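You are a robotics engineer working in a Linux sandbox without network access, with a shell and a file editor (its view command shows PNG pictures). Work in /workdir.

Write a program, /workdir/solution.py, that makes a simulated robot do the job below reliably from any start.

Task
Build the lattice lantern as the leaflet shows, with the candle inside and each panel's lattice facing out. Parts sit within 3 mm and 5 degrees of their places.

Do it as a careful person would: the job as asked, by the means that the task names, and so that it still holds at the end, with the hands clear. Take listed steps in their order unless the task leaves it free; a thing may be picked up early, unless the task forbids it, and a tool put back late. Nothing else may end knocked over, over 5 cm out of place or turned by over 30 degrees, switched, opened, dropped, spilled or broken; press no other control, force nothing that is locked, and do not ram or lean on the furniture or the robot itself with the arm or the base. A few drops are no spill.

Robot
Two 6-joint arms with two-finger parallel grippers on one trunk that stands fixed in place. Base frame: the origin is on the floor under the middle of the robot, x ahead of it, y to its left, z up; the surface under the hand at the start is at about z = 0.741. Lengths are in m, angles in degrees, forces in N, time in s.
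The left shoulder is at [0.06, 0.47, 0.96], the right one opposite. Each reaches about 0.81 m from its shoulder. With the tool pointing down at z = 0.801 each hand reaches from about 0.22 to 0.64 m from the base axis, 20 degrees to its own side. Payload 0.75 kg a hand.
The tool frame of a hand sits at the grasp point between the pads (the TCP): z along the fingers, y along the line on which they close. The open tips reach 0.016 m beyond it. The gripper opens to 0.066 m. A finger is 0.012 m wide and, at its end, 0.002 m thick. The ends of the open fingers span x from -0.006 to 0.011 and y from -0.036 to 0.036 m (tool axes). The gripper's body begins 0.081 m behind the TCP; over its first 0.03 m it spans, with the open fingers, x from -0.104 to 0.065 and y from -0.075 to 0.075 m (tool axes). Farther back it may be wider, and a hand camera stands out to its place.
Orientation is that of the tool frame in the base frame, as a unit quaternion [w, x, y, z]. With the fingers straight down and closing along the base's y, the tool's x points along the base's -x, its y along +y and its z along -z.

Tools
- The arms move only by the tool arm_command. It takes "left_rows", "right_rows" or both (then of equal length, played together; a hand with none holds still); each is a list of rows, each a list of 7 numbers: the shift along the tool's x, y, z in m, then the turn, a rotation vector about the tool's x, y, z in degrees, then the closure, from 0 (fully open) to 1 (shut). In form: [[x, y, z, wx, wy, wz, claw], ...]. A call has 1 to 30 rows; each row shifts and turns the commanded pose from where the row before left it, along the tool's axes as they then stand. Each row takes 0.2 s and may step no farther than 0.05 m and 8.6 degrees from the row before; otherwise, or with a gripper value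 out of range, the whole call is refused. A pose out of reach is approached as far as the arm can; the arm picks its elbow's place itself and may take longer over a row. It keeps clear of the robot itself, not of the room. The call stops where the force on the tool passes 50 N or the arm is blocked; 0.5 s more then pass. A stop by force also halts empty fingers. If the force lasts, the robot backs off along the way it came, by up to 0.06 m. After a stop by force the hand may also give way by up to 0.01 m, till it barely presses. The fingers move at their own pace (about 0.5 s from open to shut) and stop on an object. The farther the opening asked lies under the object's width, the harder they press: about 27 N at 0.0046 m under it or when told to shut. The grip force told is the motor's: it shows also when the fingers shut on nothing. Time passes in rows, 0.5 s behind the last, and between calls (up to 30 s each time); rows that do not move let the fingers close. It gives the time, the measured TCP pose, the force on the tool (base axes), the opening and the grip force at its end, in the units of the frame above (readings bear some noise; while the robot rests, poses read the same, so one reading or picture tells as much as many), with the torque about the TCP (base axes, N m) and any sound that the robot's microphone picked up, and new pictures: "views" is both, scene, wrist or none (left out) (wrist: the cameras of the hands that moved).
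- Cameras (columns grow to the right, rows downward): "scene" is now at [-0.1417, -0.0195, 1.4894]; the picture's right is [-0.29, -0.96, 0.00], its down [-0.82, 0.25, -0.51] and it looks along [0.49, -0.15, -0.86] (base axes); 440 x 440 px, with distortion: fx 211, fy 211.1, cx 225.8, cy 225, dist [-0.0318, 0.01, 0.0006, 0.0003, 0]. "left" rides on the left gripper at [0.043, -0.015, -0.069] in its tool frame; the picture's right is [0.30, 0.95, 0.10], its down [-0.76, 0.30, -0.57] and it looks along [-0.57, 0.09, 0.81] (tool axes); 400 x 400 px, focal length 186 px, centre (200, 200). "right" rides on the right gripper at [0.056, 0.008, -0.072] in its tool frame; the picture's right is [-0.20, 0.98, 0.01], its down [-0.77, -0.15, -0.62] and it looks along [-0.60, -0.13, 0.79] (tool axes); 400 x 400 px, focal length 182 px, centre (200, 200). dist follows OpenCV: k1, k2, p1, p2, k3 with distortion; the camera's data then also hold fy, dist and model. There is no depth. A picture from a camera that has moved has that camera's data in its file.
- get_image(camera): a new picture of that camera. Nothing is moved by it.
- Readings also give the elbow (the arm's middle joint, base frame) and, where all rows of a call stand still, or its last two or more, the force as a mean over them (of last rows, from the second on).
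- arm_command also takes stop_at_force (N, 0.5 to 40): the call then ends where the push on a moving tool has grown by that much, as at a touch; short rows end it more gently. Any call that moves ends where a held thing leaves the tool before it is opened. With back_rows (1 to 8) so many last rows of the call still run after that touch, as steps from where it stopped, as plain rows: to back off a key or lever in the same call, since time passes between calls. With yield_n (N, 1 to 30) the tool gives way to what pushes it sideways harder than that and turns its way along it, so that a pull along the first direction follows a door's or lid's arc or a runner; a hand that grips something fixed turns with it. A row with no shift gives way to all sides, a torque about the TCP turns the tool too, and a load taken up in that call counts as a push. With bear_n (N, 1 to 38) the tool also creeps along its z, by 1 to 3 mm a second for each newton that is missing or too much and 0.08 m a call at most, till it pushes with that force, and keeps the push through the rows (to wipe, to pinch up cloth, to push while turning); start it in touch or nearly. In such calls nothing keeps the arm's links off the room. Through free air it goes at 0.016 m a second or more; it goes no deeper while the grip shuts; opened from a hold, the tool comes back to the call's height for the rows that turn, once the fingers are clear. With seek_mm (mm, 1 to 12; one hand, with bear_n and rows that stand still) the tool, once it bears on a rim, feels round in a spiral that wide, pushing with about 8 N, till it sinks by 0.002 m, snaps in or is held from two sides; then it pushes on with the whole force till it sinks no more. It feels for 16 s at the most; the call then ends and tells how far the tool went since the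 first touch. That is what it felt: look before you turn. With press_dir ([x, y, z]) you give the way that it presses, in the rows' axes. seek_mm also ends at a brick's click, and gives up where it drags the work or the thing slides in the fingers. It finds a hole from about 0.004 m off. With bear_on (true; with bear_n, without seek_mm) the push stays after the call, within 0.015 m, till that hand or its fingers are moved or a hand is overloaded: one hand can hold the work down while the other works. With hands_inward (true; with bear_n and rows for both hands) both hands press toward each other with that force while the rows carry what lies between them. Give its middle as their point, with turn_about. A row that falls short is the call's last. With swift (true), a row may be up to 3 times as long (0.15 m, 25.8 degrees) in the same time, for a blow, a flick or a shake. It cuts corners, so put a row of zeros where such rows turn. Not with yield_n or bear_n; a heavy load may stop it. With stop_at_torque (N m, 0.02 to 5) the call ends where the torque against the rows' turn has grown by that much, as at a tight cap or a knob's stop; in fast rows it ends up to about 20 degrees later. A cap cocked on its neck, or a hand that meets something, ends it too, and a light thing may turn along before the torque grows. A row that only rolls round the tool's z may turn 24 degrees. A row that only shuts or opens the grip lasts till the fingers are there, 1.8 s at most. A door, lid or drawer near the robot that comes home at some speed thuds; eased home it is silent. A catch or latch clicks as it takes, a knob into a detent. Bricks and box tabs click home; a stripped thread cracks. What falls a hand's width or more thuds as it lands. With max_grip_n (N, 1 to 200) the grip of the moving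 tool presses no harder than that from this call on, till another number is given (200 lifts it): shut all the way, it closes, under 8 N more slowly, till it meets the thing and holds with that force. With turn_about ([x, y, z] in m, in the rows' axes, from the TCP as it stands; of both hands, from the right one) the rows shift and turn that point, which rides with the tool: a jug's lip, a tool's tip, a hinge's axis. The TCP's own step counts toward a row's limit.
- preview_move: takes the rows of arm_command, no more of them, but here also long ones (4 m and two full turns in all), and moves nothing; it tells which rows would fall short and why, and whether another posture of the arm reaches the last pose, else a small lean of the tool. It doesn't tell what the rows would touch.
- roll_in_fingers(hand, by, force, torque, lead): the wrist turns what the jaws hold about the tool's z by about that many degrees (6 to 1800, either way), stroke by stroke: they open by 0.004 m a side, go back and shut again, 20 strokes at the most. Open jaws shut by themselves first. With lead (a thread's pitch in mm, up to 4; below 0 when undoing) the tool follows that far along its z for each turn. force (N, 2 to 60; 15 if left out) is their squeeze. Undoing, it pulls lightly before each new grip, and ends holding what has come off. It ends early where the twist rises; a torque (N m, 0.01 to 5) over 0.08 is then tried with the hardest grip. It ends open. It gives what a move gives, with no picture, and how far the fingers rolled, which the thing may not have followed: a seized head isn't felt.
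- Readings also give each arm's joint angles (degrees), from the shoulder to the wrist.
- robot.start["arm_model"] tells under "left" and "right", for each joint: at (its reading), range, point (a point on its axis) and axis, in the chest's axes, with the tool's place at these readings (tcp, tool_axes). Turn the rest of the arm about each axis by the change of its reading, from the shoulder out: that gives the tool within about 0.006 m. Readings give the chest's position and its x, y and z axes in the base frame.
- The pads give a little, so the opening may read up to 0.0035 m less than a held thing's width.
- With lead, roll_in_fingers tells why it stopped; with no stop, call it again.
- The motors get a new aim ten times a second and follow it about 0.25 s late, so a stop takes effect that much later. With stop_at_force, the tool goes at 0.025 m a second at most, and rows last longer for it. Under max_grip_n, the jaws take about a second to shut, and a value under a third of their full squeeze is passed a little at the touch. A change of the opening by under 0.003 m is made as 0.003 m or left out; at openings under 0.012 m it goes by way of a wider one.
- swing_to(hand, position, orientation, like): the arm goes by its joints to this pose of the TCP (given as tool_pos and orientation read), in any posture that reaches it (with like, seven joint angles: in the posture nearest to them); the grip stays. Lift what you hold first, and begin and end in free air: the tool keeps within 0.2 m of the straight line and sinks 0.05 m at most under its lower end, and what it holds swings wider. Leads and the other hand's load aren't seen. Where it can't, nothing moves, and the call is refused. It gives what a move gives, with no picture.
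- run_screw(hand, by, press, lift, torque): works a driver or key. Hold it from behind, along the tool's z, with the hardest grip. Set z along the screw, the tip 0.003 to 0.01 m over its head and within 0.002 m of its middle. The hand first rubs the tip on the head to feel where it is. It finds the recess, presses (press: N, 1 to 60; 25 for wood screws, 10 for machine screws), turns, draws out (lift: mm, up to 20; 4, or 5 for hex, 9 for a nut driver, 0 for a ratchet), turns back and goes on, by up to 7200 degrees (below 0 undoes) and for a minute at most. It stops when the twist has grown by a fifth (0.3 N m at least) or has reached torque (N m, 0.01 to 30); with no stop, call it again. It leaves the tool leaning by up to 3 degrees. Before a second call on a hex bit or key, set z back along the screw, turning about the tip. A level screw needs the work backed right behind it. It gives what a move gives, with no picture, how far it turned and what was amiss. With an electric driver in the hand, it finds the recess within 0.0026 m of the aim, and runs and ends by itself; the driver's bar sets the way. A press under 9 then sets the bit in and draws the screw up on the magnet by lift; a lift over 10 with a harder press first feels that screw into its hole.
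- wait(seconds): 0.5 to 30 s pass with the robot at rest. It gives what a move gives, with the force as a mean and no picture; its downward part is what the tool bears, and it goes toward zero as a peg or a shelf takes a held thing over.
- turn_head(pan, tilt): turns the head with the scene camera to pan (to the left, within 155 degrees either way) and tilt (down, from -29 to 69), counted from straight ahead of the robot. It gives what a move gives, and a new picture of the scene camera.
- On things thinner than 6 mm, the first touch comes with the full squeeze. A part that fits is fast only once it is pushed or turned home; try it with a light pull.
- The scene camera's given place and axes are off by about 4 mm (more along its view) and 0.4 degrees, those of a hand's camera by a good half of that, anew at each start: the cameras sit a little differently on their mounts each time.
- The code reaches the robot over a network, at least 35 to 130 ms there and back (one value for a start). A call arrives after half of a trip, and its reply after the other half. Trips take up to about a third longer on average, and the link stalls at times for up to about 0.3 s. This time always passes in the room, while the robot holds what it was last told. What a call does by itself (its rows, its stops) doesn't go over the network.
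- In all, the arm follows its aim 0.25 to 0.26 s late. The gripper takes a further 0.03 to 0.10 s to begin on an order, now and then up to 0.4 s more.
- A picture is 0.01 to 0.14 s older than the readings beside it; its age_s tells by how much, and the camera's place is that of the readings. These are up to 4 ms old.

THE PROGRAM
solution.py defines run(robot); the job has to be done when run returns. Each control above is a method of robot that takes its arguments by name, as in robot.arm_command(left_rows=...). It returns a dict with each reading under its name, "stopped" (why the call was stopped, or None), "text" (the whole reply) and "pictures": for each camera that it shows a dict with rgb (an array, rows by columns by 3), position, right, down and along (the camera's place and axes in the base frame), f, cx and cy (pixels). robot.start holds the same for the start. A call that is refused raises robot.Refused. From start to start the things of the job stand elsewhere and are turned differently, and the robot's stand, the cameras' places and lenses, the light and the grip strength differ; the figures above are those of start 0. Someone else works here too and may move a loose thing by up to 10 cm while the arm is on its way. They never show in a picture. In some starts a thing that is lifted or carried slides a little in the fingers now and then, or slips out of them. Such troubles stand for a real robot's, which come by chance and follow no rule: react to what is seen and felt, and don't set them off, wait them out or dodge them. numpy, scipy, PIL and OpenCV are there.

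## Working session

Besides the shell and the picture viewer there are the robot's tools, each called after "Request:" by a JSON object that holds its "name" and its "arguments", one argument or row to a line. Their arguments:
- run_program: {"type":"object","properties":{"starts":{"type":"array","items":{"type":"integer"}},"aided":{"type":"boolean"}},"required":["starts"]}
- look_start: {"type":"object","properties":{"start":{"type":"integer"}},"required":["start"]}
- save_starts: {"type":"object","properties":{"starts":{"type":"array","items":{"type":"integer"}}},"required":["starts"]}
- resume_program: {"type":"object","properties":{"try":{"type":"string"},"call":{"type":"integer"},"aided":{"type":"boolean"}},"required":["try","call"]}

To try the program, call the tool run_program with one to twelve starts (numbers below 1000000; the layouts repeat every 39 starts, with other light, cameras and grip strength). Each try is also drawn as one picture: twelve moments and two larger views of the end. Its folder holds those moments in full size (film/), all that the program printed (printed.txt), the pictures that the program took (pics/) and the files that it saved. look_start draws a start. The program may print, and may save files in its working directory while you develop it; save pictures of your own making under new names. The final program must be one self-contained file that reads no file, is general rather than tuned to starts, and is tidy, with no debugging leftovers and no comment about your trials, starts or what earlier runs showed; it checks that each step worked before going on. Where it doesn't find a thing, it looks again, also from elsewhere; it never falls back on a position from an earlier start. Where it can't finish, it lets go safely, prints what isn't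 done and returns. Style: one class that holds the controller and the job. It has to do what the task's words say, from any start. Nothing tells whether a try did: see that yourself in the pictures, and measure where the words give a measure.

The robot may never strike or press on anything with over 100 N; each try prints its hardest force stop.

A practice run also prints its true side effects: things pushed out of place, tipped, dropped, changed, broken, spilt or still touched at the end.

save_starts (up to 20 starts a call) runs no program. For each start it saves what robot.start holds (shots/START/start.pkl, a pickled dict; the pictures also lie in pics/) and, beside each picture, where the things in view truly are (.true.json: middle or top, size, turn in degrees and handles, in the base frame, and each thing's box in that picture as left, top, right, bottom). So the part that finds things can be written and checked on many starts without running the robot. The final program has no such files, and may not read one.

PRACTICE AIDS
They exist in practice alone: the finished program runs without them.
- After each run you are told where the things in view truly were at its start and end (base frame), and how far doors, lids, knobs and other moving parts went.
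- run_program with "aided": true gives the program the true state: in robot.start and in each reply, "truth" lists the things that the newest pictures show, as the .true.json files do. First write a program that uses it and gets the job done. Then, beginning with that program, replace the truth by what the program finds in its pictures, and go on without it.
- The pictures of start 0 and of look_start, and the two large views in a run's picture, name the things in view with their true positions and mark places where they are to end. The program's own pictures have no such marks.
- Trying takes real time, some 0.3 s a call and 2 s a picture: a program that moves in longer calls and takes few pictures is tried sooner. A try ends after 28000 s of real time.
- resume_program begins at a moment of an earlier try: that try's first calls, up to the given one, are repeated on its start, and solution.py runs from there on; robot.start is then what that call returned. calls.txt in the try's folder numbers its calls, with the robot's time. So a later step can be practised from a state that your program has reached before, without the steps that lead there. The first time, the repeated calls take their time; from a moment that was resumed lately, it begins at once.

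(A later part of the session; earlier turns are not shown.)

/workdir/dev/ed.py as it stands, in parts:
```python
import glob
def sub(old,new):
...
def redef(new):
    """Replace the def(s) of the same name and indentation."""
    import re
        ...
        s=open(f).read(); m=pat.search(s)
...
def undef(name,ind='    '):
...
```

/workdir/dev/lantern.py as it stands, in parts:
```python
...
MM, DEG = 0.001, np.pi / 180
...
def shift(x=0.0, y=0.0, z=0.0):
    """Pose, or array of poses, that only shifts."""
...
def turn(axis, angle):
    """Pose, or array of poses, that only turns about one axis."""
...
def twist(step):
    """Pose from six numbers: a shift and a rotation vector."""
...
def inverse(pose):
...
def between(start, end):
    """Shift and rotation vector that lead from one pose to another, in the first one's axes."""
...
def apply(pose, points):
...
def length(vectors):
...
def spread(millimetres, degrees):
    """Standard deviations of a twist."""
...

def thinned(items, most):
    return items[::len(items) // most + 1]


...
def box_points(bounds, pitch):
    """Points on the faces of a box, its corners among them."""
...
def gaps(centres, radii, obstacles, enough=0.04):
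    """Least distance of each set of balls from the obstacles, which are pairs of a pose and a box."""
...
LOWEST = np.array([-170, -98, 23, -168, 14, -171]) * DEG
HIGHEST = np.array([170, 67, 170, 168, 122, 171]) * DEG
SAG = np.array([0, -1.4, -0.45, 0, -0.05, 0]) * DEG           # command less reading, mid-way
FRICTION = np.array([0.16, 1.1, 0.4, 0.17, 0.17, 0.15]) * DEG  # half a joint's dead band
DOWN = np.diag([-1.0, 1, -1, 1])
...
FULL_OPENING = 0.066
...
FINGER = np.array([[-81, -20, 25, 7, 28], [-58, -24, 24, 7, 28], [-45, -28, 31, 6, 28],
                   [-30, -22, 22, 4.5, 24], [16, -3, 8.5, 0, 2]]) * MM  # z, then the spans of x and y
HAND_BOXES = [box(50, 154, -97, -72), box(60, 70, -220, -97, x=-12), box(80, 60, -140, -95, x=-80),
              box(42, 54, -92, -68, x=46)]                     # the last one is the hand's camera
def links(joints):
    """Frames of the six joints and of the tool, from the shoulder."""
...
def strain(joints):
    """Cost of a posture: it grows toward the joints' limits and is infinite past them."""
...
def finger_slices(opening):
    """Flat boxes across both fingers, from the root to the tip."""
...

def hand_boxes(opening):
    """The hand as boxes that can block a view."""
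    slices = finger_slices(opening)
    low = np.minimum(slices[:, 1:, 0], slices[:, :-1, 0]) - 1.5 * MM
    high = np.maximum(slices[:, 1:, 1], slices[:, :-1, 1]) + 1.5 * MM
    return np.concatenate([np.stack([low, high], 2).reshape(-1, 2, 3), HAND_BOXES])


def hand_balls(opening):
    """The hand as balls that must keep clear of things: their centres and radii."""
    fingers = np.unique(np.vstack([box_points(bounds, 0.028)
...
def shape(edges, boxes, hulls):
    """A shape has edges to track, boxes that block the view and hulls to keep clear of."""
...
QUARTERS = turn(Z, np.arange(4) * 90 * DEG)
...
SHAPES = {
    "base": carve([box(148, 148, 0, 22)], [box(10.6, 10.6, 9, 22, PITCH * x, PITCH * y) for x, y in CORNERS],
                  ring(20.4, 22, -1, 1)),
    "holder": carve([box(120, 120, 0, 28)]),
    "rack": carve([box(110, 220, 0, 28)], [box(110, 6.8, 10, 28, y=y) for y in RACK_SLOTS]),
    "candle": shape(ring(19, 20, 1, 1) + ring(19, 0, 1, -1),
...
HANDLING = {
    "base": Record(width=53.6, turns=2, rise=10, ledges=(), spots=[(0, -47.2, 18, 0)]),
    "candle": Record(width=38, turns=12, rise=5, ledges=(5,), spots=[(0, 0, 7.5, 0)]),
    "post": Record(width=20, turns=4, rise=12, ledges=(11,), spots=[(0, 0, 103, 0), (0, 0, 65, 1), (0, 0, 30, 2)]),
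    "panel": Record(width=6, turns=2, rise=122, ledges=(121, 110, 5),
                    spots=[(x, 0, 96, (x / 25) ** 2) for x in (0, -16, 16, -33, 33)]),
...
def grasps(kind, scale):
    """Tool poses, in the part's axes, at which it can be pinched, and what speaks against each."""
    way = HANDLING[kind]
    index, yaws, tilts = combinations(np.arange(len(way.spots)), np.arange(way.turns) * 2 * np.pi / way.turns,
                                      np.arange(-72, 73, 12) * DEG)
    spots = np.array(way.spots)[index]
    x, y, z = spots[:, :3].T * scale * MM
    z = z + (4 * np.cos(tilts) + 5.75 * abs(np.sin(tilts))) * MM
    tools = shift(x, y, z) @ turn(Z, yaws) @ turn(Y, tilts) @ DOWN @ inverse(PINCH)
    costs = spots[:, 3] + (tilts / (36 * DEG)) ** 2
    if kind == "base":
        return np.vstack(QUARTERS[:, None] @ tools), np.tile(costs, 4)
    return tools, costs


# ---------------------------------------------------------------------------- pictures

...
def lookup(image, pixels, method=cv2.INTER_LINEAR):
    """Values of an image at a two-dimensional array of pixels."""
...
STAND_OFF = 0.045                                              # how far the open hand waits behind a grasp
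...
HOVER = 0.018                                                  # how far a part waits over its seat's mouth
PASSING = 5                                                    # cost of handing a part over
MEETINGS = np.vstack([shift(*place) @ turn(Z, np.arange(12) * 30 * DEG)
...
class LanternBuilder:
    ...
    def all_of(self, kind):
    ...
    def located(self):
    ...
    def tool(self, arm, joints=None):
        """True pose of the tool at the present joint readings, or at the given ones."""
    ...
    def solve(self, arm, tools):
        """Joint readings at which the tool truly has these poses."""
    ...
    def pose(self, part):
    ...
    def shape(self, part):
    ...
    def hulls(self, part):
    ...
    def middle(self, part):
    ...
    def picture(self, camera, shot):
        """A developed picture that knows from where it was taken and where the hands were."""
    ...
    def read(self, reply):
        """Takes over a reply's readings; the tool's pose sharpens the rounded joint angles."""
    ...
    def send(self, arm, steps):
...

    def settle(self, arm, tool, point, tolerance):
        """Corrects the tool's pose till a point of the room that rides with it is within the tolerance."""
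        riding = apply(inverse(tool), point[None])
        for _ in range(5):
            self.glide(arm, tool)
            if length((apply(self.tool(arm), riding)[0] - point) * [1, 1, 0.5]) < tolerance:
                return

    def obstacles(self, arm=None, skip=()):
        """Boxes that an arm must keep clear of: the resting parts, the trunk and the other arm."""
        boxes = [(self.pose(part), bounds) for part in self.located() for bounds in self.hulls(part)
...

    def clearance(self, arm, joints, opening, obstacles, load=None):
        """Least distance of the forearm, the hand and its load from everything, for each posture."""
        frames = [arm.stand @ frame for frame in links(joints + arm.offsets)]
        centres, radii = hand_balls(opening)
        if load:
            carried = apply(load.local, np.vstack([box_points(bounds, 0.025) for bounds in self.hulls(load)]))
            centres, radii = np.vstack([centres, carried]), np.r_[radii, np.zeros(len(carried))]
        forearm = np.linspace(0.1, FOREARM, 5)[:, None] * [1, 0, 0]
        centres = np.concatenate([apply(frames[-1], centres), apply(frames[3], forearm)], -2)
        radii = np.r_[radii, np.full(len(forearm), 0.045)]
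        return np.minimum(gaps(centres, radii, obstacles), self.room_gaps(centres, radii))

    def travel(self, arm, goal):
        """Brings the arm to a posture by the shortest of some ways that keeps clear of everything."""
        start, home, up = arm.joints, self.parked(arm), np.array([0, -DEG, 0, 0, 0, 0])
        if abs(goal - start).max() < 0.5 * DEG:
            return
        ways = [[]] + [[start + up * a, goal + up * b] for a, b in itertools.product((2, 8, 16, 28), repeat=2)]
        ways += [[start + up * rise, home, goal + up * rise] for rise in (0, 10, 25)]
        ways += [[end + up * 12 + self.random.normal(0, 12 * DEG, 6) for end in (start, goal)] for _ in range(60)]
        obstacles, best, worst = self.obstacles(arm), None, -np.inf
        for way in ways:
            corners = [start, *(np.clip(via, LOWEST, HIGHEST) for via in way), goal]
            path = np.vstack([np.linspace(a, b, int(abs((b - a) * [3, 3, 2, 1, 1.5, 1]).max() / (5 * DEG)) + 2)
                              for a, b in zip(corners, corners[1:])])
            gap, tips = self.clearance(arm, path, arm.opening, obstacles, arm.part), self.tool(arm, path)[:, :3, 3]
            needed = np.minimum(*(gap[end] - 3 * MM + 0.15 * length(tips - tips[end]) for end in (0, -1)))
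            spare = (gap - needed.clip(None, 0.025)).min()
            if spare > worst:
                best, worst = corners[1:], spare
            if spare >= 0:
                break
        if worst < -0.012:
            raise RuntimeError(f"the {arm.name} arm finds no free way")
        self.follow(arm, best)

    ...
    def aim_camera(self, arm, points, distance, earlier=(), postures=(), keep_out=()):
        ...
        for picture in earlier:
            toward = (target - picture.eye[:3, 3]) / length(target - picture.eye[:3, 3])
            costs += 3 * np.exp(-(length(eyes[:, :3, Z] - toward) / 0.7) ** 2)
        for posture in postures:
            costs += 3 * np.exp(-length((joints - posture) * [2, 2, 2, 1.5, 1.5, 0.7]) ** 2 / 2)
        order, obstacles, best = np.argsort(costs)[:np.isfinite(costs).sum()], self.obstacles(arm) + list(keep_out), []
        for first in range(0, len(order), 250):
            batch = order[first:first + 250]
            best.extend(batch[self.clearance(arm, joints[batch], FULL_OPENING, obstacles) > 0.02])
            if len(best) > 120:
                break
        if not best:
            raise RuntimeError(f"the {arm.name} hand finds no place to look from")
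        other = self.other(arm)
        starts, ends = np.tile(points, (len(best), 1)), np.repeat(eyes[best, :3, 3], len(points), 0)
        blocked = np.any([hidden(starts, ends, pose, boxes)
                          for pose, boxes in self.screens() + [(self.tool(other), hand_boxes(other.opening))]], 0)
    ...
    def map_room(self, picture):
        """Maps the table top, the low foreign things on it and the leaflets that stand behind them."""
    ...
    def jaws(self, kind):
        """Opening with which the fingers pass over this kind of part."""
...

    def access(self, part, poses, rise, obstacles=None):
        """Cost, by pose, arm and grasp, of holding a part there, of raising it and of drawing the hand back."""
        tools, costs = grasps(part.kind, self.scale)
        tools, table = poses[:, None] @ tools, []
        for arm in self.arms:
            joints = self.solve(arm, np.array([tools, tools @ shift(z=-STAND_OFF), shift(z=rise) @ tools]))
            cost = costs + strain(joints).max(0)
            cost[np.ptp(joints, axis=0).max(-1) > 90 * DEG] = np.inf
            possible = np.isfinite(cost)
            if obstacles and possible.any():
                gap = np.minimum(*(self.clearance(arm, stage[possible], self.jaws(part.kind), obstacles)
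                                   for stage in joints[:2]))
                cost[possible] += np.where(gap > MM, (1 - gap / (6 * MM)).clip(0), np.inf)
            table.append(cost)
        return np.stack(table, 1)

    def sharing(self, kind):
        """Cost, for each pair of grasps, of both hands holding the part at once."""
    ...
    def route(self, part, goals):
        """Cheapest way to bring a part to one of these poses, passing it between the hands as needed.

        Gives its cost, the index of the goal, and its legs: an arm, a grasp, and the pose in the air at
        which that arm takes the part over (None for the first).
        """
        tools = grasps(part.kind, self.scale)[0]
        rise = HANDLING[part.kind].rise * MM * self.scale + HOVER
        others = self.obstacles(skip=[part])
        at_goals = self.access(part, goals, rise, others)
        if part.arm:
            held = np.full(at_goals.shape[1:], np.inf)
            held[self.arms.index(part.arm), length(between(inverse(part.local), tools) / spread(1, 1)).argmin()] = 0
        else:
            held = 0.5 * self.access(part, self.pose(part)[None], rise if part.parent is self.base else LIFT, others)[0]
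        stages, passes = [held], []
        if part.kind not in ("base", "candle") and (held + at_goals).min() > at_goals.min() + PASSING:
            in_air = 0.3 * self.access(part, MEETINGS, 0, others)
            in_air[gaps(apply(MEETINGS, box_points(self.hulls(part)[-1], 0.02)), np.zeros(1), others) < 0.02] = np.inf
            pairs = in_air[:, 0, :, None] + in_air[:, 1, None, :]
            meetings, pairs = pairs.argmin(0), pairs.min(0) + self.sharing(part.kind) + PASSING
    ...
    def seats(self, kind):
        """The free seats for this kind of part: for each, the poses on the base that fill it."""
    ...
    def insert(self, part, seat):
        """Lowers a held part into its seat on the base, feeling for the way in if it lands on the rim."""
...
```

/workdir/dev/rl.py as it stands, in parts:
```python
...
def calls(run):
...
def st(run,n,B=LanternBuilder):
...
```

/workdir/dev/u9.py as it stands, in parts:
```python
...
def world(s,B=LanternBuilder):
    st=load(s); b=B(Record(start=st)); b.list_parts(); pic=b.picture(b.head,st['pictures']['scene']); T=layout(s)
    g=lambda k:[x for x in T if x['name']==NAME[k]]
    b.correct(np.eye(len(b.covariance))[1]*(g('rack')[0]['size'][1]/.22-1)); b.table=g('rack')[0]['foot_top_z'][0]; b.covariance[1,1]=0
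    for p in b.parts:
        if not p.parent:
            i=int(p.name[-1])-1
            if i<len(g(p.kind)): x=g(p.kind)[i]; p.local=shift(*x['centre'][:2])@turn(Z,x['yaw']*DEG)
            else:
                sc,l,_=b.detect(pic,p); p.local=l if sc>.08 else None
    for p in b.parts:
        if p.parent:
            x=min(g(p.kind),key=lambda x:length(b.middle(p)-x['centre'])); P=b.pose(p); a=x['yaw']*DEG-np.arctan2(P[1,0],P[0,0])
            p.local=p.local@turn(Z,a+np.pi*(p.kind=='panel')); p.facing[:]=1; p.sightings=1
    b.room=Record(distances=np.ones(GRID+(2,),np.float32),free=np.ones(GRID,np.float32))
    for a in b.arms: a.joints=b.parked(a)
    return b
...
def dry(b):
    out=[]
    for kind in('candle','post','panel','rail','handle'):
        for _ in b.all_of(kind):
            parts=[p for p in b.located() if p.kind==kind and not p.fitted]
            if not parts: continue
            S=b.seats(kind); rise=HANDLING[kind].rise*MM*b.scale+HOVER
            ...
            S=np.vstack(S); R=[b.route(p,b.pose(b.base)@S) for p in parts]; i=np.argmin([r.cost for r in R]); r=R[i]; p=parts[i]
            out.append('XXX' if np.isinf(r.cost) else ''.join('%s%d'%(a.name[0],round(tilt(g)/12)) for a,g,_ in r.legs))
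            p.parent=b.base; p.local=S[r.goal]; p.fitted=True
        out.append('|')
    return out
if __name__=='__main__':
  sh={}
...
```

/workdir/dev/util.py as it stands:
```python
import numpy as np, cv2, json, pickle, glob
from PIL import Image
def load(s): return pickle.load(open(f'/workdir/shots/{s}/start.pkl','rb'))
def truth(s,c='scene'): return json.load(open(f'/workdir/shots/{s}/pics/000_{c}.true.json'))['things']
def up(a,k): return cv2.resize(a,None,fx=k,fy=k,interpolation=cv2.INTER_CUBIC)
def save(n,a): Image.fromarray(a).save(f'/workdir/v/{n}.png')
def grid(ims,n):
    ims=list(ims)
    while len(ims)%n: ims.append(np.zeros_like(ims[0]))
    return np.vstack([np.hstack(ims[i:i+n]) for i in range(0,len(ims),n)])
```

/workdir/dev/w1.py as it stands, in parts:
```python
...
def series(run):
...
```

```bash
cd /workdir/dev; cat > w8.py <<'E'
from w1 import *
np.set_printoptions(precision=2)
R=[]
for run in('010_start3','010_start6'):
  for h,S in series(run).items():
    sl=np.zeros(6); prev=None; rows=[]
    for s in S:
        s0=sl.copy()
        for d in np.diff(s.C,axis=0): sl=np.where(abs(d)>1.5*FRICTION/ (1 if len(s.rows)<5 else 2.1),np.sign(d)*FRICTION,sl)
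        want=s.C[-1]-s.C[0]-(sl-s0); r=s.q-s.q0-want
        small=len(s.rows)<=4 and abs(want).max()<1.5*DEG and s.rows[:,:6].any()
        if small and prev is not None: rows.append((r,prev,(sl-s0)/2/FRICTION*DEG,want))
        prev=r if small else None
    A=np.array(rows)/DEG; print(run,h,len(A))
    for j in range(6):
        M=np.c_[A[:,1,j],A[:,2,j]]; c=np.linalg.lstsq(M,A[:,0,j],rcond=None)[0]; print('  q%d'%(j+1),'prev %.2f flip %.2f  sd %.2f -> %.2f  flips %.2f'%(*c,A[:,0,j].std(),(A[:,0,j]-M@c).std(),(A[:,2,j]!=0).mean()))
E
python w8.py; grep -E "refit panel 4" ../runs/010_start3/log.txt | head -12;  grep -E "refit panel 4" ../runs/010_start6/log.txt | head -14
```

```text
010_start3 left 88
  q1 prev 0.03 flip 0.02  sd 0.11 -> 0.11  flips 0.44
  q2 prev 0.10 flip -0.07  sd 0.16 -> 0.16  flips 0.16
  q3 prev -0.02 flip 0.24  sd 0.44 -> 0.39  flips 0.74
  q4 prev -0.64 flip 0.01  sd 0.29 -> 0.23  flips 0.57
  q5 prev -0.13 flip 0.08  sd 0.33 -> 0.32  flips 0.61
  q6 prev -0.58 flip -0.08  sd 0.31 -> 0.27  flips 0.53
010_start3 right 33
  q1 prev 0.05 flip 0.07  sd 0.08 -> 0.07  flips 0.55
  q2 prev -0.39 flip 0.12  sd 0.22 -> 0.18  flips 0.30
  q3 prev -0.24 flip 0.15  sd 0.45 -> 0.40  flips 0.55
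  q4 prev -0.05 flip 0.12  sd 0.28 -> 0.26  flips 0.73
  q5 prev -0.24 flip 0.17  sd 0.39 -> 0.33  flips 0.64
  q6 prev -0.15 flip 0.05  sd 0.27 -> 0.26  flips 0.67
010_start6 left 66
  q1 prev -0.09 flip 0.05  sd 0.10 -> 0.09  flips 0.61
  q2 prev -0.18 flip 0.07  sd 0.16 -> 0.15  flips 0.32
  q3 prev 0.07 flip 0.06  sd 0.24 -> 0.24  flips 0.59
  q4 prev -0.18 flip 0.04  sd 0.20 -> 0.19  flips 0.61
  q5 prev 0.07 flip 0.09  sd 0.21 -> 0.20  flips 0.47
  q6 prev -0.30 flip -0.00  sd 0.23 -> 0.22  flips 0.61
010_start6 right 18
  q1 prev -0.27 flip 0.08  sd 0.12 -> 0.08  flips 0.78
  q2 prev 0.06 flip 0.00  sd 0.11 -> 0.11  flips 0.00
  q3 prev -0.19 flip 0.26  sd 0.42 -> 0.38  flips 0.56
  q4 prev -0.17 flip 0.06  sd 0.16 -> 0.14  flips 0.78
  q5 prev -0.57 flip 0.11  sd 0.35 -> 0.27  flips 0.61
  q6 prev -0.41 flip -0.05  sd 0.21 -> 0.19  flips 0.61
383   refit panel 4 0.55 [ 0.   0.1 -0.1  0.1  0.1  0. ]
385   refit panel 4 0.55 [-0.3 -0.6 -0.2 -0.3 -0.1  0. ]
388   refit panel 4 0.55 [ 0.2 -0.2 -0.1 -0.  -0.1 -0.2]
390   refit panel 4 0.54 [ 0.2 -0.2  0.2 -0.4 -0.1  0.4]
392   refit panel 4 0.53 [-0.   0.2  0.   0.2  0.1 -0.1]
395   refit panel 4 0.48 [-0.   0.  -0.  -0.   0.1 -0.1]
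410   refit panel 4 0.54 [-1.2 -0.7  0.8 -0.4  1.   0.7]
413   refit panel 4 0.58 [ 0.4 -0.4  0.3 -0.2 -0.3 -0.1]
442   refit panel 4 0.57 [-6.3 -0.2 -0.9  0.   3.4  0. ]
469   refit panel 4 0.56 [-6.2 -0.2 -0.  -0.2  3.7  0.1]
499   refit panel 4 0.54 [-7.  -0.9 -0.9 -0.5  3.8 -0.1]
525   refit panel 4 0.57 [-7.6 -0.2 -0.   0.   4.4 -0.1]
295   refit panel 4 0.47 [ 0.8  0.3 -0.1 -0.3 -0.1  0.2]
298   refit panel 4 0.45 [ 0.   0.1  0.1 -0.2  0.2  0.1]
300   refit panel 4 0.42 [ 0.4  0.   0.1 -0.3  0.   0.2]
303   refit panel 4 0.43 [-0.3  0.1  0.   0.3  0.1 -0.4]
306   refit panel 4 0.44 [ 0.3  0.1  0.   0.1 -0.1  0. ]
454   refit panel 4 0.63 [1.1 0.2 0.9 0.1 0.  0.1]
474   refit panel 4 0.48 [ 0.2 -0.1  3.4  0.3  0.1  0.8]
481   refit panel 4 0.49 [ 0.3  0.   0.3  0.1 -0.   0.7]
506   refit panel 4 0.47 [ 2.   0.1 -0.1  0.  -1.1  0.3]
536   refit panel 4 0.49 [ 0.8  0.2 -0.2  0.  -0.2  0.6]
565   refit panel 4 0.49 [ 1.6 -0.1 -0.9 -0.4 -0.9  0.4]
594   refit panel 4 0.49 [ 1.6 -0.4 -0.  -0.1 -1.   0.5]
601   refit panel 4 0.50 [-0.   1.  -0.1  0.7 -0.3  0.6]
636   refit panel 4 0.52 [ 1.9 -0.2 -0.5 -0.  -1.2  0.2]
```

```bash
cd /workdir/dev; cat > w9.py <<'E'
from rl import *
for run,pairs in(('010_start3',[(413,(427,428,434)),(442,(455,456)),(469,(485,486)),(499,(513,514)),(571,(580,581))]),('010_start6',[(333,(348,349)),(506,(521,522,528)),(536,(551,)),(565,(582,))])):
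  L=calls(run)
  for n,ks in pairs:
    b=st(run,n); arm=[a for a in b.arms if a.part][0]; p=arm.part
    for k in ks:
        b.read(L[k-1][3]); T=b.tool(arm); ob=b.obstacles(skip=[p]); sl=finger_slices(arm.opening)
        # dense fingers
        P=np.vstack([box_points(s[i]*(1-t)+s[i+1]*t,.002) for s in sl for i in range(9) for t in np.linspace(0,1,6)])
        g=gaps(apply(T,P)[:,None],np.zeros(1),ob); B=np.vstack([box_points(x,.005) for x in HAND_BOXES]); g2=gaps(apply(T,B)[:,None],np.zeros(1),ob)
        print(run,k,'finger %.1f'%(g.min()*1000),P[g.argmin()]*1000,'body %.1f'%(g2.min()*1000),B[g2.argmin()]*1000,'tab %.0f'%((apply(T,B)[:,2].min()-b.table)*1000),arm.joints/DEG,L[k-1][3][arm.name+'_force'])
E
python w9.py
```

```text
010_start3 427 finger -1.0 [ 18.2  -5.6 -17. ] body 39.2 [ 25.  -12.3 -68. ] tab 114 [ -38.2   32.9   98.  -118.3   24.4  127.7] [0.8, -0.6, 3.6]
010_start3 428 finger -1.3 [ 17.   -8.9 -13. ] body 38.3 [ 25.  -12.3 -68. ] tab 113 [ -38.1   33.1   98.  -119.5   24.7  128.5] [-3.0, 3.0, 7.6]
010_start3 434 finger -2.6 [ 18.2  -9.2 -17. ] body 34.6 [ 25.  -12.3 -68. ] tab 111 [ -38.2   33.8   97.3 -119.9   25.1  129.3] [6.4, -5.9, -1.3]
010_start3 455 finger -1.4 [ 17.6  -7.4 -15. ] body 37.3 [ 25.   -7.4 -68. ] tab 110 [ -37.7   33.2   99.6 -126.2   27.6  135.2] [-0.5, 1.0, 4.6]
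010_start3 456 finger -1.8 [ 17.6  -7.4 -15. ] body 36.1 [ 25.   -7.4 -68. ] tab 108 [ -37.8   33.5   99.7 -128.6   28.2  137.6] [0.8, 1.1, 7.0]
010_start3 485 finger -2.0 [ 17.   -8.9 -13. ] body 38.7 [ 25.  -12.3 -68. ] tab 104 [ -37.5   32.8  103.5 -138.7   32.2  147.4] [1.6, -0.4, 5.9]
010_start3 486 finger -1.9 [ 17.6  -7.4 -15. ] body 37.3 [ 25.   -7.4 -68. ] tab 103 [ -37.5   33.2  103.5 -139.7   33.2  148.2] [-5.2, 2.8, 11.5]
010_start3 513 finger -2.2 [ 22.4  -8.7 -29.8] body 35.2 [ 25.  -12.3 -68. ] tab 99 [ -37.4   33.5  105.7 -146.6   37.4  154.2] [-5.4, 5.2, 5.5]
010_start3 514 finger -2.6 [ 22.4  -8.7 -29.8] body 33.2 [ 25.  -12.3 -68. ] tab 98 [ -37.4   34.   105.4 -147.3   38.4  155. ] [-6.1, 4.6, 10.1]
010_start3 580 finger 10.0 [-15.    5.2 -13. ] body 40.0 [-25. -77. -97.] tab 183 [-59.8  42.   61.2  18.3  78.6  85.1] [-0.1, -1.2, 3.7]
010_start3 581 finger 4.9 [-17.5  -5.8 -19. ] body 40.0 [-25. -77. -97.] tab 177 [-59.8  42.2  62.2  18.3  77.5  84.6] [-1.1, 1.0, 2.5]
010_start6 348 finger 10.3 [-21.    6.8 -27.6] body 40.0 [-25. -77. -97.] tab 148 [  56.8   40.4   68.4  -30.7   46.4 -122. ] [0.8, 2.1, 4.5]
010_start6 349 finger 5.1 [-22.8   7.2 -32. ] body 38.3 [-25.   -2.5 -72. ] tab 141 [  56.8   40.9   68.7  -31.2   45.7 -121.2] [0.6, 1.5, 3.0]
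010_start6 521 finger -0.9 [ 18.8   5.9 -19. ] body 38.8 [ 25.    7.4 -68. ] tab 132 [-43.8  22.4 109.  -76.2  22.3 100. ] [1.7, -2.0, 3.1]
010_start6 522 finger -0.9 [ 18.8   5.9 -19. ] body 36.9 [ 25.    7.4 -68. ] tab 129 [-43.8  22.7 109.3 -78.8  22.1 102.6] [1.4, 0.4, 5.6]
010_start6 528 finger -1.0 [ 17.6  -7.5 -15. ] body 36.4 [ 25.    2.5 -68. ] tab 128 [-43.6  23.  109.1 -78.9  22.2 103.3] [-3.6, 4.5, 4.7]
010_start6 551 finger -1.2 [ 17.   -7.2 -13. ] body 37.1 [ 25.    2.5 -68. ] tab 128 [-43.4  23.  108.9 -78.5  22.9 103.5] [0.7, -1.8, 6.0]
010_start6 582 finger -0.8 [ 17.6  -7.5 -15. ] body 35.6 [ 25.    2.5 -68. ] tab 127 [-43.   23.6 108.4 -78.8  24.4 104.5] [1.2, 0.6, 4.1]
```

```bash
cd /workdir/dev; cp -r ../src ../src_v1; cat > /tmp/e1.py <<'E'
from ed import *
sub('FRICTION = np.array([0.16, 1.1, 0.4, 0.17, 0.17, 0.15]) * DEG  #','FRICTION = np.array([0.12, 1.1, 0.27, 0.12, 0.09, 0.1]) * DEG  #')
undef('finger_slices','')
redef('''
def hand_boxes(opening):
    """The hand as boxes that can block a view."""
    z = np.array([-72, -58, -45, -32, -21, -11, -3, 4, 10, 16]) * MM
    x0, x1, y0, y1 = finger_span(z)
    slices = np.moveaxis([[x0, opening / 2 + y0, z], [x1, opening / 2 + y1, z]], -1, 0)
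    finger = np.stack([np.minimum(slices[1:, 0], slices[:-1, 0]) - 1.5 * MM,
                       np.maximum(slices[1:, 1], slices[:-1, 1]) + 1.5 * MM], 1)
    return np.concatenate([finger, np.sort(finger * [1, -1, 1], 1), HAND_BOXES])
''')
sub('def hand_boxes(opening):','''def finger_span(z):
    """A finger's least and greatest x, and its least and greatest distance from its pad, at this z."""
    return [np.interp(z, FINGER[:, 0], column) for column in FINGER.T[1:]]


def hand_boxes(opening):''')
redef('''
def hand_balls(opening, pitch=0.022):
    """The hand, with the space between its fingers, as balls that must keep clear of things: centres and radii."""
    fingers = []
    for z in np.arange(0.016, -0.065, -0.75 * pitch):
        x0, x1, _, y1 = finger_span(z)
        outline = box_points(np.array([[x0, -opening / 2 - y1], [x1, opening / 2 + y1]]), pitch)
        fingers.extend(np.insert(outline, Z, z, axis=1))
    body = np.vstack([box_points(bounds + [[0.011], [-0.011]], 0.04) for bounds in HAND_BOXES])
    return np.vstack([fingers, body]), np.r_[np.zeros(len(fingers)), np.full(len(body), 0.02)]
''')
sub('''    if kind == "base":
        return np.vstack(QUARTERS[:, None] @ tools), np.tile(costs, 4)
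    return tools, costs
''','''    if kind == "base":
        tools, costs = np.vstack(QUARTERS[:, None] @ tools), np.tile(costs, 4)
    corners = apply(inverse(tools), box_points(SHAPES[kind].hulls[-1] * scale, 0.02))
    fits = gaps(corners, np.zeros(1), [(shift(), bounds) for bounds in HAND_BOXES]) > 0.01
    return tools[fits], costs[fits]
''')
redef('''
    def follow(self, arm, path, pace=0.03):
        """Moves on from the last aim through joint readings, taking up each joint's dead band where it turns back."""
        commands = [arm.aim + SAG + arm.slack]
        for joints in path:
            change = joints - arm.aim
            arm.slack = np.where(abs(change) > 0.015 * DEG, np.sign(change) * FRICTION, arm.slack)
            for command in (arm.aim + SAG + arm.slack, joints + SAG + arm.slack):
                tools = links(np.linspace(commands[-1], command, 9))[-1]
                steps = between(tools[:-1], tools[1:]).reshape(8, 2, 3)
                count = int(np.ceil(8 * (length(steps) / [pace, 7 * DEG]).max() - 1e-6))
                commands.extend(np.linspace(commands[-1], command, count + 1)[1:])
            arm.aim = joints
        tools = links(np.array(commands + 3 * commands[-1:]))[-1]
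        self.send(arm, between(tools[:-1], tools[1:]))
''')
redef('''
    def glide(self, arm, tools, pace=0.012, catch_up=0.75):
        """Moves the tool in straight lines through these poses, making up this share of what it has lagged.

        Without catching up, the push stays bounded while the tool touches something.
        """
        arm.aim = arm.aim + catch_up * (arm.joints - arm.aim)
        last, path = self.tool(arm, arm.aim), []
        for tool in np.reshape(tools, (-1, 4, 4)):
            step = between(last, tool)
            shares = np.linspace(0, 1, int(length(step[:3]) / pace) + 2)[1:, None]
            path.extend(self.solve(arm, last @ twist(shares * step)))
            last = tool
        if abs(np.diff([arm.joints] + path, axis=0)).max() > 40 * DEG:
            raise RuntimeError(f"the {arm.name} arm cannot follow a straight line here")
        self.follow(arm, np.clip(path, LOWEST - 4 * DEG, HIGHEST + 3 * DEG), pace * 1.5)
''')
redef('''
    def settle(self, arm, tool, point, tolerance):
        """Corrects the tool's pose till a point of the room that rides with it is within the tolerance."""
        riding = apply(inverse(tool), point[None])
        for attempt in range(12):
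            self.glide(arm, tool)
            if length((apply(self.tool(arm), riding)[0] - point) * [1, 1, 0.7]) < tolerance * 1.1 ** attempt:
                return True
        return False
''')
sub('''    def clearance(self, arm, joints, opening, obstacles, load=None):''','''    def clearance(self, arm, joints, hand, obstacles, load=None):''')
sub('''        centres, radii = hand_balls(opening)
        if load:''','''        centres, radii = hand
        if load:''')
sub('''        obstacles, best, worst = self.obstacles(arm), None, -np.inf''','''        hand, obstacles, best, worst = hand_balls(arm.opening), self.obstacles(arm), None, -np.inf''')
sub('self.clearance(arm, path, arm.opening, obstacles','self.clearance(arm, path, hand, obstacles')
sub('''        self.follow(arm, best)''','''        arm.aim = arm.joints
        self.follow(arm, best)''')
sub('joints[batch], FULL_OPENING, obstacles','joints[batch], hand_balls(FULL_OPENING), obstacles')
redef('''
    def access(self, part, poses, rise, obstacles=None):
        """Cost, by pose, arm and grasp, of holding a part there, of raising it and of drawing the hand back."""
        tools, costs = self.grasps(part)
        hand = hand_balls(self.jaws(part.kind), FINE if rise else 0.03)
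        tools, table = poses[:, None] @ tools, []
        for arm in self.arms:
            joints = self.solve(arm, np.array([tools, tools @ shift(z=-STAND_OFF), shift(z=rise) @ tools]))
            cost = costs + strain(joints).max(0)
            cost[np.ptp(joints, axis=0).max(-1) > 90 * DEG] = np.inf
            for index, possible in enumerate(np.isfinite(cost)):
                if obstacles and possible.any():
                    gap = np.minimum(*(self.clearance(arm, stage[index, possible], hand, obstacles) for stage in joints[:2]))
                    cost[index, possible] += np.where(gap > MM, 2 * (1 - gap / (6 * MM)).clip(0), np.inf)
            table.append(cost)
        return np.stack(table, 1)
''')
sub('''    def access(self, part''','''    def grasps(self, part):
        """A part's grasps and their costs; of a held part, the nearest one gives way to the true one."""
        tools, costs = grasps(part.kind, self.scale)
        if part.arm:
            tools[nearest(inverse(part.local), tools)] = inverse(part.local)
        return tools, costs

    def access(self, part''')
sub('''def thinned(items''','''def nearest(pose, poses):
    return length(between(pose, poses) / spread(1, 1)).argmin()


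def thinned(items''')
sub('''        tools = grasps(part.kind, self.scale)[0]
        rise = HANDLING[part.kind].rise * MM * self.scale + HOVER
        others = self.obstacles(skip=[part])
        at_goals = self.access(part, goals, rise, others)
''','''        tools = self.grasps(part)[0]
        rise = HANDLING[part.kind].rise * MM * self.scale + HOVER
        others = self.obstacles(skip=[part])
        at_goals = self.access(part, goals, rise, others)
        if part.kind == "panel":
            at_goals = np.minimum(at_goals, self.access(part, goals @ shift(z=SLIDE), rise - SLIDE, others) + 3)
''')
sub('length(between(inverse(part.local), tools) / spread(1, 1)).argmin()] = 0','nearest(inverse(part.local), tools)] = 0')
sub('PASSING = 5 ','''SLIDE = 0.012                                                  # how far a panel may slide home by itself
FINE = 0.008                                                   # spacing of the fingers' points in tight places
PASSING = 5 ''')
E
python /tmp/e1.py 2>&1 || PYTHONPATH=. python /tmp/e1.py; export OMP_NUM_THREADS=1 OPENBLAS_NUM_THREADS=1; cat > u10.py <<'E'
from u9 import *
b=world(3); b.scale=float(sys.argv[1]); keep=[b.base]+[p for p in b.parts if p.kind not in('rack','holder','base')]; b.parts=keep
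def cost(x,y,a):
    b.base.local=shift(x,y)@turn(Z,a*DEG); out=[]
    for p in keep[1:]: p.parent=p.local=None; p.fitted=False
    for kind in('post','panel'):
        S=np.vstack(b.seats(kind)); rise=HANDLING[kind].rise*MM*b.scale+HOVER
        for p,s in zip(b.all_of(kind),S): p.parent,p.local=b.base,s
        for p in b.all_of(kind):
            G=b.pose(p)[None]; o=b.obstacles(skip=[p]); c=b.access(p,G,rise,o)
            if kind=='panel': c=np.minimum(c,b.access(p,G@shift(z=SLIDE),rise-SLIDE,o)+3)
            out.append(c[0].min(1))
    o=np.array(out); return o[:4,0].max(),o[4:,1].max(),o[4:].min(1).max()
for a in(0,22,45,67):
    print('yaw',a)
    for x in(.27,.31,.35,.39,.43,.47): print(x,' | '.join('%3.0f%3.0f%3.0f'%cost(x,y,a) for y in(.12,.06,0,-.06,-.12,-.18)),flush=True)
E
python u10.py 1.04
```

```text
Traceback (most recent call last):
  File "/tmp/e1.py", line 1, in <module>
    from ed import *
ModuleNotFoundError: No module named 'ed'
yaw 0
0.27   0inf  0 |   0inf  0 |   0  1  0 |   1  0  0 |   2  0  0 | inf  0  0
0.31   0inf  0 |   0inf  0 |   0  2  0 |   1  0  0 |   3  0  0 | inf  0  0
0.35   0inf  0 |   0inf  0 |   1  2  1 |   1  0  0 |   5  0  0 | inf  0  0
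0.39   0inf  0 |   0inf  1 |   1  4  1 |   3  1  1 | inf  0  0 | inf  0  0
0.43   0inf  0 |   1inf  1 |   2  7  2 | inf  1  1 | inf  0  0 | inf  0  0
0.47   0inf  1 |   1inf  2 |   4inf  6 | inf  2  2 | inf  1  1 | inf  0  0
yaw 22
0.27   0inf  0 |   0  5  0 |   0  0  0 |   0  0  0 | inf  0  0 | inf  0  0
0.31   0inf  0 |   0  4  0 |   0  1  0 |   1  0  0 |   5  0  0 | inf  0  0
0.35   0inf  0 |   0  8  0 |   0  2  0 |   1  1  1 | inf  0  0 | inf  0  0
0.39   0inf  0 |   0inf  1 |   1  5  0 |   3  1  1 | inf  0  0 | inf  0  0
0.43   0inf  1 |   0inf  1 |   1inf  1 |   3  4  2 | inf  1  1 | inf  0  0
0.47   0inf  2 |   1inf  2 |   2inf  2 |   4inf  4 | inf  5  5 | inf  2  2
yaw 45
0.27   0inf  0 |   0inf  0 |   0  2  0 |   1  0  0 | inf  0  0 | inf  0  0
0.31   0inf  0 |   0inf  0 |   0  5  0 |   1  1  0 | inf  0  0 | inf  0  0
0.35   0inf  0 |   0inf  1 |   0inf  0 |   1  2  1 |   4  0  0 | inf  0  0
0.39   0inf  1 |   0inf  1 |   1inf  0 |   2inf  1 |   6  1  1 | inf  0  0
0.43   0inf  4 |   0inf  1 |   1inf  1 |   4inf  1 | inf 10  4 | inf  1  1
0.47   0inf  6 |   1inf  2 | infinf  1 | infinf  2 | infinf  6 | inf  2  2
yaw 67
0.27   0inf  0 |   0inf  0 |   0inf  0 |   1  0  0 |   6  0  0 | inf  0  0
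0.31   0inf  0 |   0inf  0 |   0inf  0 |   2  1  0 | inf  0  0 | inf  0  0
0.35   0inf  0 |   0inf  1 |   1inf  0 |   2  2  0 | inf  0  0 | inf  0  0
0.39   0inf  0 |   0inf  1 |   1inf  0 |   4  4  1 | inf  0  0 | inf  0  0
0.43   0inf  1 |   0inf  2 |   1inf  1 |   5  9  1 | inf  1  1 | inf  0  0
0.47   0inf  7 |   1inf  4 |   2inf  2 | infinf  2 | inf  2  2 | inf  1  1
```

```bash
cd /workdir/dev; export OMP_NUM_THREADS=1 OPENBLAS_NUM_THREADS=1; python - <<'E'
s=open('u9.py').read()
s=s.replace("out.append('XXX' if","out.append(('XP(%.2f %.2f)'%tuple(b.middle(p)[:2]) if all(np.isinf(b.access(q,b.pose(q)[None],LIFT,b.obstacles(skip=[q])).min()) for q in parts) else 'XG') if")
open('u9.py','w').write(s)
E
(python u9.py 0 > /tmp/a0 & python u9.py 1 > /tmp/a1; wait); cat /tmp/a0 /tmp/a1 | sort -n
```

```text
 0 0.41 -0.06 86 r0 | l2 l1 r3 l5r4 | r2 r2 r0 r0 | r0 XP(0.64 -0.13) | l3 | 15s
 1 0.49  0.02 81 l1 | l4 l2 l2 l0 | r4 r3 r3 r4l1 | l1 r2 | l2 | 11s
 2 0.44  0.04 21 r2 | l2 l2 l0 l2 | r2 r5l2 r0l5r2 r5l1 | l0 r1 | l1 | 10s
 3 0.44 -0.02 26 l1 | l3 l1 l1 l2 | r5l2 r2 r1 r1 | l1 l2 | r1 | 6s
 5 0.55  0.12  7 l1 | l4 l2 l2 l0 | l4 XG XP(0.59 -0.05) XP(0.65 -0.04) | l1 l2 | l2 | 11s
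 7 0.40  0.09 20 l2 | l1 l0 l0 l0 | r3 l3 l4 r5l0 | l0 r2 | l0 | 7s
 9 0.51  0.14  5 l0 | l2 l1 l1 l0 | l3 l4 r4l1 r5l0 | l0 l1 | l4 | 12sTraceback (most recent call last):
  File "/workdir/dev/u9.py", line 37, in <module>
    b=world(s); b.shared=sh; t=time.time(); P=b.pose(b.base); print('%2d %.2f %5.2f %2.0f'%(s,*P[:2,3],np.degrees(np.arctan2(P[1,0],P[0,0]))%90),*dry(b),'%.0fs'%(time.time()-t),flush=True)
                                                                                                                                                  ~~~^^^
  File "/workdir/dev/u9.py", line 29, in dry
    S=np.vstack(S); R=[b.route(p,b.pose(b.base)@S) for p in parts]; i=np.argmin([r.cost for r in R]); r=R[i]; p=parts[i]
                       ~~~~~~~^^^^^^^^^^^^^^^^^^^^
  File "/workdir/dev/lantern.py", line 1088, in route
    meetings, pairs = pairs.argmin(0), pairs.min(0) + self.sharing(part.kind) + PASSING
                                       ~~~~~~~~~~~~~^~~~~~~~~~~~~~~~~~~~~~~~~
ValueError: operands could not be broadcast together with shapes (126,126) (124,124) 
Traceback (most recent call last):
  File "/workdir/dev/u9.py", line 37, in <module>
    b=world(s); b.shared=sh; t=time.time(); P=b.pose(b.base); print('%2d %.2f %5.2f %2.0f'%(s,*P[:2,3],np.degrees(np.arctan2(P[1,0],P[0,0]))%90),*dry(b),'%.0fs'%(time.time()-t),flush=True)
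                                                                                                                                                  ~~~^^^
  File "/workdir/dev/u9.py", line 29, in dry
    S=np.vstack(S); R=[b.route(p,b.pose(b.base)@S) for p in parts]; i=np.argmin([r.cost for r in R]); r=R[i]; p=parts[i]
                       ~~~~~~~^^^^^^^^^^^^^^^^^^^^
  File "/workdir/dev/lantern.py", line 1088, in route
    meetings, pairs = pairs.argmin(0), pairs.min(0) + self.sharing(part.kind) + PASSING
                                       ~~~~~~~~~~~~~^~~~~~~~~~~~~~~~~~~~~~~~~
ValueError: operands could not be broadcast together with shapes (148,148) (146,146) 
```

```bash
cd /workdir/dev; export OMP_NUM_THREADS=1 OPENBLAS_NUM_THREADS=1; python - <<'E'
from ed import *
sub('    return tools[fits], costs[fits]','    return tools, np.where(fits, costs, np.inf)')
E
(python u9.py 0 > /tmp/a0 & python u9.py 1 > /tmp/a1; wait); cat /tmp/a0 /tmp/a1 | sort -n
```

```text
 0 0.41 -0.06 86 r0 | l2 l1 r3 l5r4 | r2 r2 r0 r0 | r0 XP(0.64 -0.13) | l3 | 17s
 1 0.49  0.02 81 l1 | l4 l2 l2 l0 | r4 r3 r3 r4l1 | l1 r2 | l2 | 12s
 2 0.44  0.04 21 r2 | l2 l2 l0 l2 | r2 r5l2 r0l5r2 r5l1 | l0 r1 | l1 | 10s
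 3 0.44 -0.02 26 l1 | l3 l1 l1 l2 | r5l2 r2 r1 r1 | l1 l2 | r1 | 6s
 4 0.45  0.10 79 l2 | l1 l0 l0 l0 | l3 r3l3 r5l1 r5l0 | l0 r3 | l0 | 9s
 5 0.55  0.12  7 l1 | l4 l2 l2 l0 | l4 XG XP(0.59 -0.05) XP(0.65 -0.04) | l1 l2 | l2 | 12s
 6 0.46  0.05 17 l1 | l2 l1 l1 l0 | r3 r5l2 r0l6r3 r5l1 | l0 r2 | l1 | 7s
 7 0.40  0.09 20 l2 | l1 l0 l0 l0 | r3 l3 l4 r5l0 | l0 r2 | l0 | 7s
 8 0.45  0.05 53 l0 | l1 l2 l0 l1 | r3 r2l4r4l1 l3 r5l1 | l0 r2 | l1 | 6s
 9 0.51  0.14  5 l0 | l2 l1 l1 l0 | l3 l4 r4l1 r5l0 | l0 l1 | l4 | 13s
10 0.47 -0.06 36 r1 | l4 l2 l2 l5r3 | r5l3 r2 r1 r0 | r0 l3 | r2 | 8s
11 0.43 -0.12 87 r2 | r5 l6r2 l2 l4 | r1 r1 r0 r0 | r0 r2 | l2r4 | 9s
12 0.48  0.05  5 l1 | l3 l1 l2 l0 | l3 r3 l3 r1l6r3 | l1 l3 | r3 | 7s
13 0.51  0.07 55 l1 | l2 l2 l1 l1 | r4 l2 r0l5r5l2 r5l2 | l0 l3r3 | r3l3 | 8s
14 0.53  0.02 72 r3 | l3 l4 l2 l1 | r4 r5 XG r5l2 | l2 l3 | r3 | 8s
15 0.52  0.11 81 l1 | l2 l1 l1 l0 | l4 r0l5r5l2 r4l1 r5l0 | l0 r2l4 | l1 | 7s
16 0.49 -0.00 88 r2 | l3 l5r3 l1 l2 | r4 r4l2 r2 r2 | r1 l4 | l3 | 7s
17 0.46  0.12 75 l0 | l1 l1 l0 l0 | l2 r6l1 l2 r4l1 | l0 r3l3 | l0 | 8s
18 0.54 -0.04  0 l3 | l5 l4r4 l2 l4 | XG r2l4 r2 r2 | r1 l3 | r3 | 8s
19 0.46  0.14 30 l0 | l1 l0 l0 l0 | r4 l2 r5l0 l3 | l1 r3 | l0 | 7s
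20 0.44 -0.04  2 r2 | l2 l5r3 l1 l3 | r3 r3 r1 r1 | r1 XP(0.23 0.20) | r1 | 8s
21 0.53  0.00  8 l3 | l5 l3 l3 l1 | r2l4 r4 r3 XP(0.59 -0.20) | r2 l2 | r4 | 10s
22 0.56  0.17 70 l1 | l2 l2 l0 l0 | XG r5l0 XG r5l2 | l0 XG | r3l3 | 11s
23 0.34 -0.06 84 XP(0.59 0.04) | l1 l3 l1 l2 | r1 r1 r0 r0 | r0 l1 | l3 | 9s
24 0.44 -0.01 26 r2 | l3 l0 l1 l2 | r3 r5l2 r2 r2 | r0 l1 | l3r3 | 9s
25 0.51  0.14 76 l0 | l2 l1 l0 l0 | l4 XG l3 XP(0.58 -0.01) | l0 l2 | r4l2 | 8s
26 0.55 -0.02 55 r3 | l4 l2 l5 l2 | r2l4 r3l3 r3 r0l6r3 | r2 r3 | l2 | 8s
27 0.48 -0.07 35 r1 | l2 XG l2 l5r3 | r3l3 r1 r2 r2 | r0 l3 | l3r3 | 8s
28 0.53  0.17 28 l0 | l2 l1 l0 l0 | r0l5r5l4 l2 r6l1 XP(0.59 -0.02) | l0 l2 | r4l2 | 7s
29 0.48 -0.01 82 r2 | l2 l5 l1 l3 | r3 r5l2 r2 r2 | r1 l4 | l2 | 8s
30 0.58 -0.04  6 r3 | XG l4r4 l3 l5r3 | XG XG r1l5r4 r3 | r2 l4 | r1l5 | 6s
31 0.41 -0.07 81 r3 | l3 l1 r4 l3 | r2 r1 r0 r0 | r1 l2 | r1 | 7s
32 0.48 -0.10 84 r0 | r4 l2 l5r3 l5r3 | r3 r2 r1 r1 | r1 r2 | l4 | 8s
33 0.37 -0.07 80 r2 | l2 l4 l1 l5r3 | r2 r1 r0 r0 | r0 l1 | l2 | 8s
34 0.52  0.01 80 l2 | l5r3 l3 l3 l1 | r4 r3 r3 r5l3 | l2 r2 | l3 | 8s
35 0.37  0.01  1 l2 | l2 l1 l1 l5r3 | r2 r1 r1 r4l1 | l0 r1 | l1 | 8s
36 0.56 -0.02 35 r3 | l5 l2 l2 l1r6l4 | l4 r3l3 r3 r3 | r2 l3r3 | l3 | 8s
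37 0.51  0.01 61 r2 | l3 l4 l2 l1 | r3 r5 r3 r5l2 | r2 XP(0.65 0.16) | l1 | 8s
38 0.50 -0.05 27 XP(0.56 0.10) | l5r3 l4 l2 l4 | r3l3 r2 r2 r2 | r1 l3 | l4r2 | 8s
```

```bash
cd /workdir/dev; export OMP_NUM_THREADS=1 OPENBLAS_NUM_THREADS=1; cat > top.py <<'E'
from u9 import *
from util import save,grid
def top(b,title='',k=520):
    im=np.full((int(.62*k),int(.96*k),3),255,np.uint8); f=lambda P:np.c_[(.48-P[:,1])*k,(.77-P[:,0])*k].astype(np.int32)
    if b.room is not None and b.room.free.min()<1:
        yy,xx=np.mgrid[:im.shape[0],:im.shape[1]]; c=np.dstack([(.48-xx/k-GRID_Y[0])/CELL,(.77-yy/k-GRID_X[0])/CELL]); im[lookup(b.room.free,c)<0]=215; im[lookup(b.room.distances,c)[...,1]<0]=(170,170,255)
    for x in np.arange(.2,.8,.1): cv2.line(im,*map(tuple,f(np.array([[x,-1],[x,1]])).tolist()),(235,)*3); cv2.putText(im,'%.1f'%x,(2,int((.77-x)*k)),0,.35,(0,0,0))
    cv2.line(im,*map(tuple,f(np.array([[0,0],[1,0]])).tolist()),(235,)*3)
    C=dict(base=(200,0,0),rack=(0,0,200),holder=(0,150,0))
    for p in b.located():
        cv2.polylines(im,[cv2.convexHull(f(apply(b.pose(p),box_points(b.hulls(p)[0],1))))],True,C.get(p.kind,(0,0,0)))
    cv2.putText(im,title,(40,14),0,.5,(0,0,0)); cv2.rectangle(im,(0,0),(im.shape[1]-1,im.shape[0]-1),(0,0,0)); return im
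def roomed(s,B=LanternBuilder):
    b=world(s,B); st=load(s); q=[a.joints for a in b.arms]; b.read(st); b.map_room(b.picture(b.head,st['pictures']['scene']))
    for a,j in zip(b.arms,q): a.joints=j
    return b
if __name__=='__main__': save('a',grid([top(world(int(s)),s) for s in sys.argv[1:]],3))
E
python top.py 0 20 37 23 38 5 21 25 28
```

```text
(no output)
```

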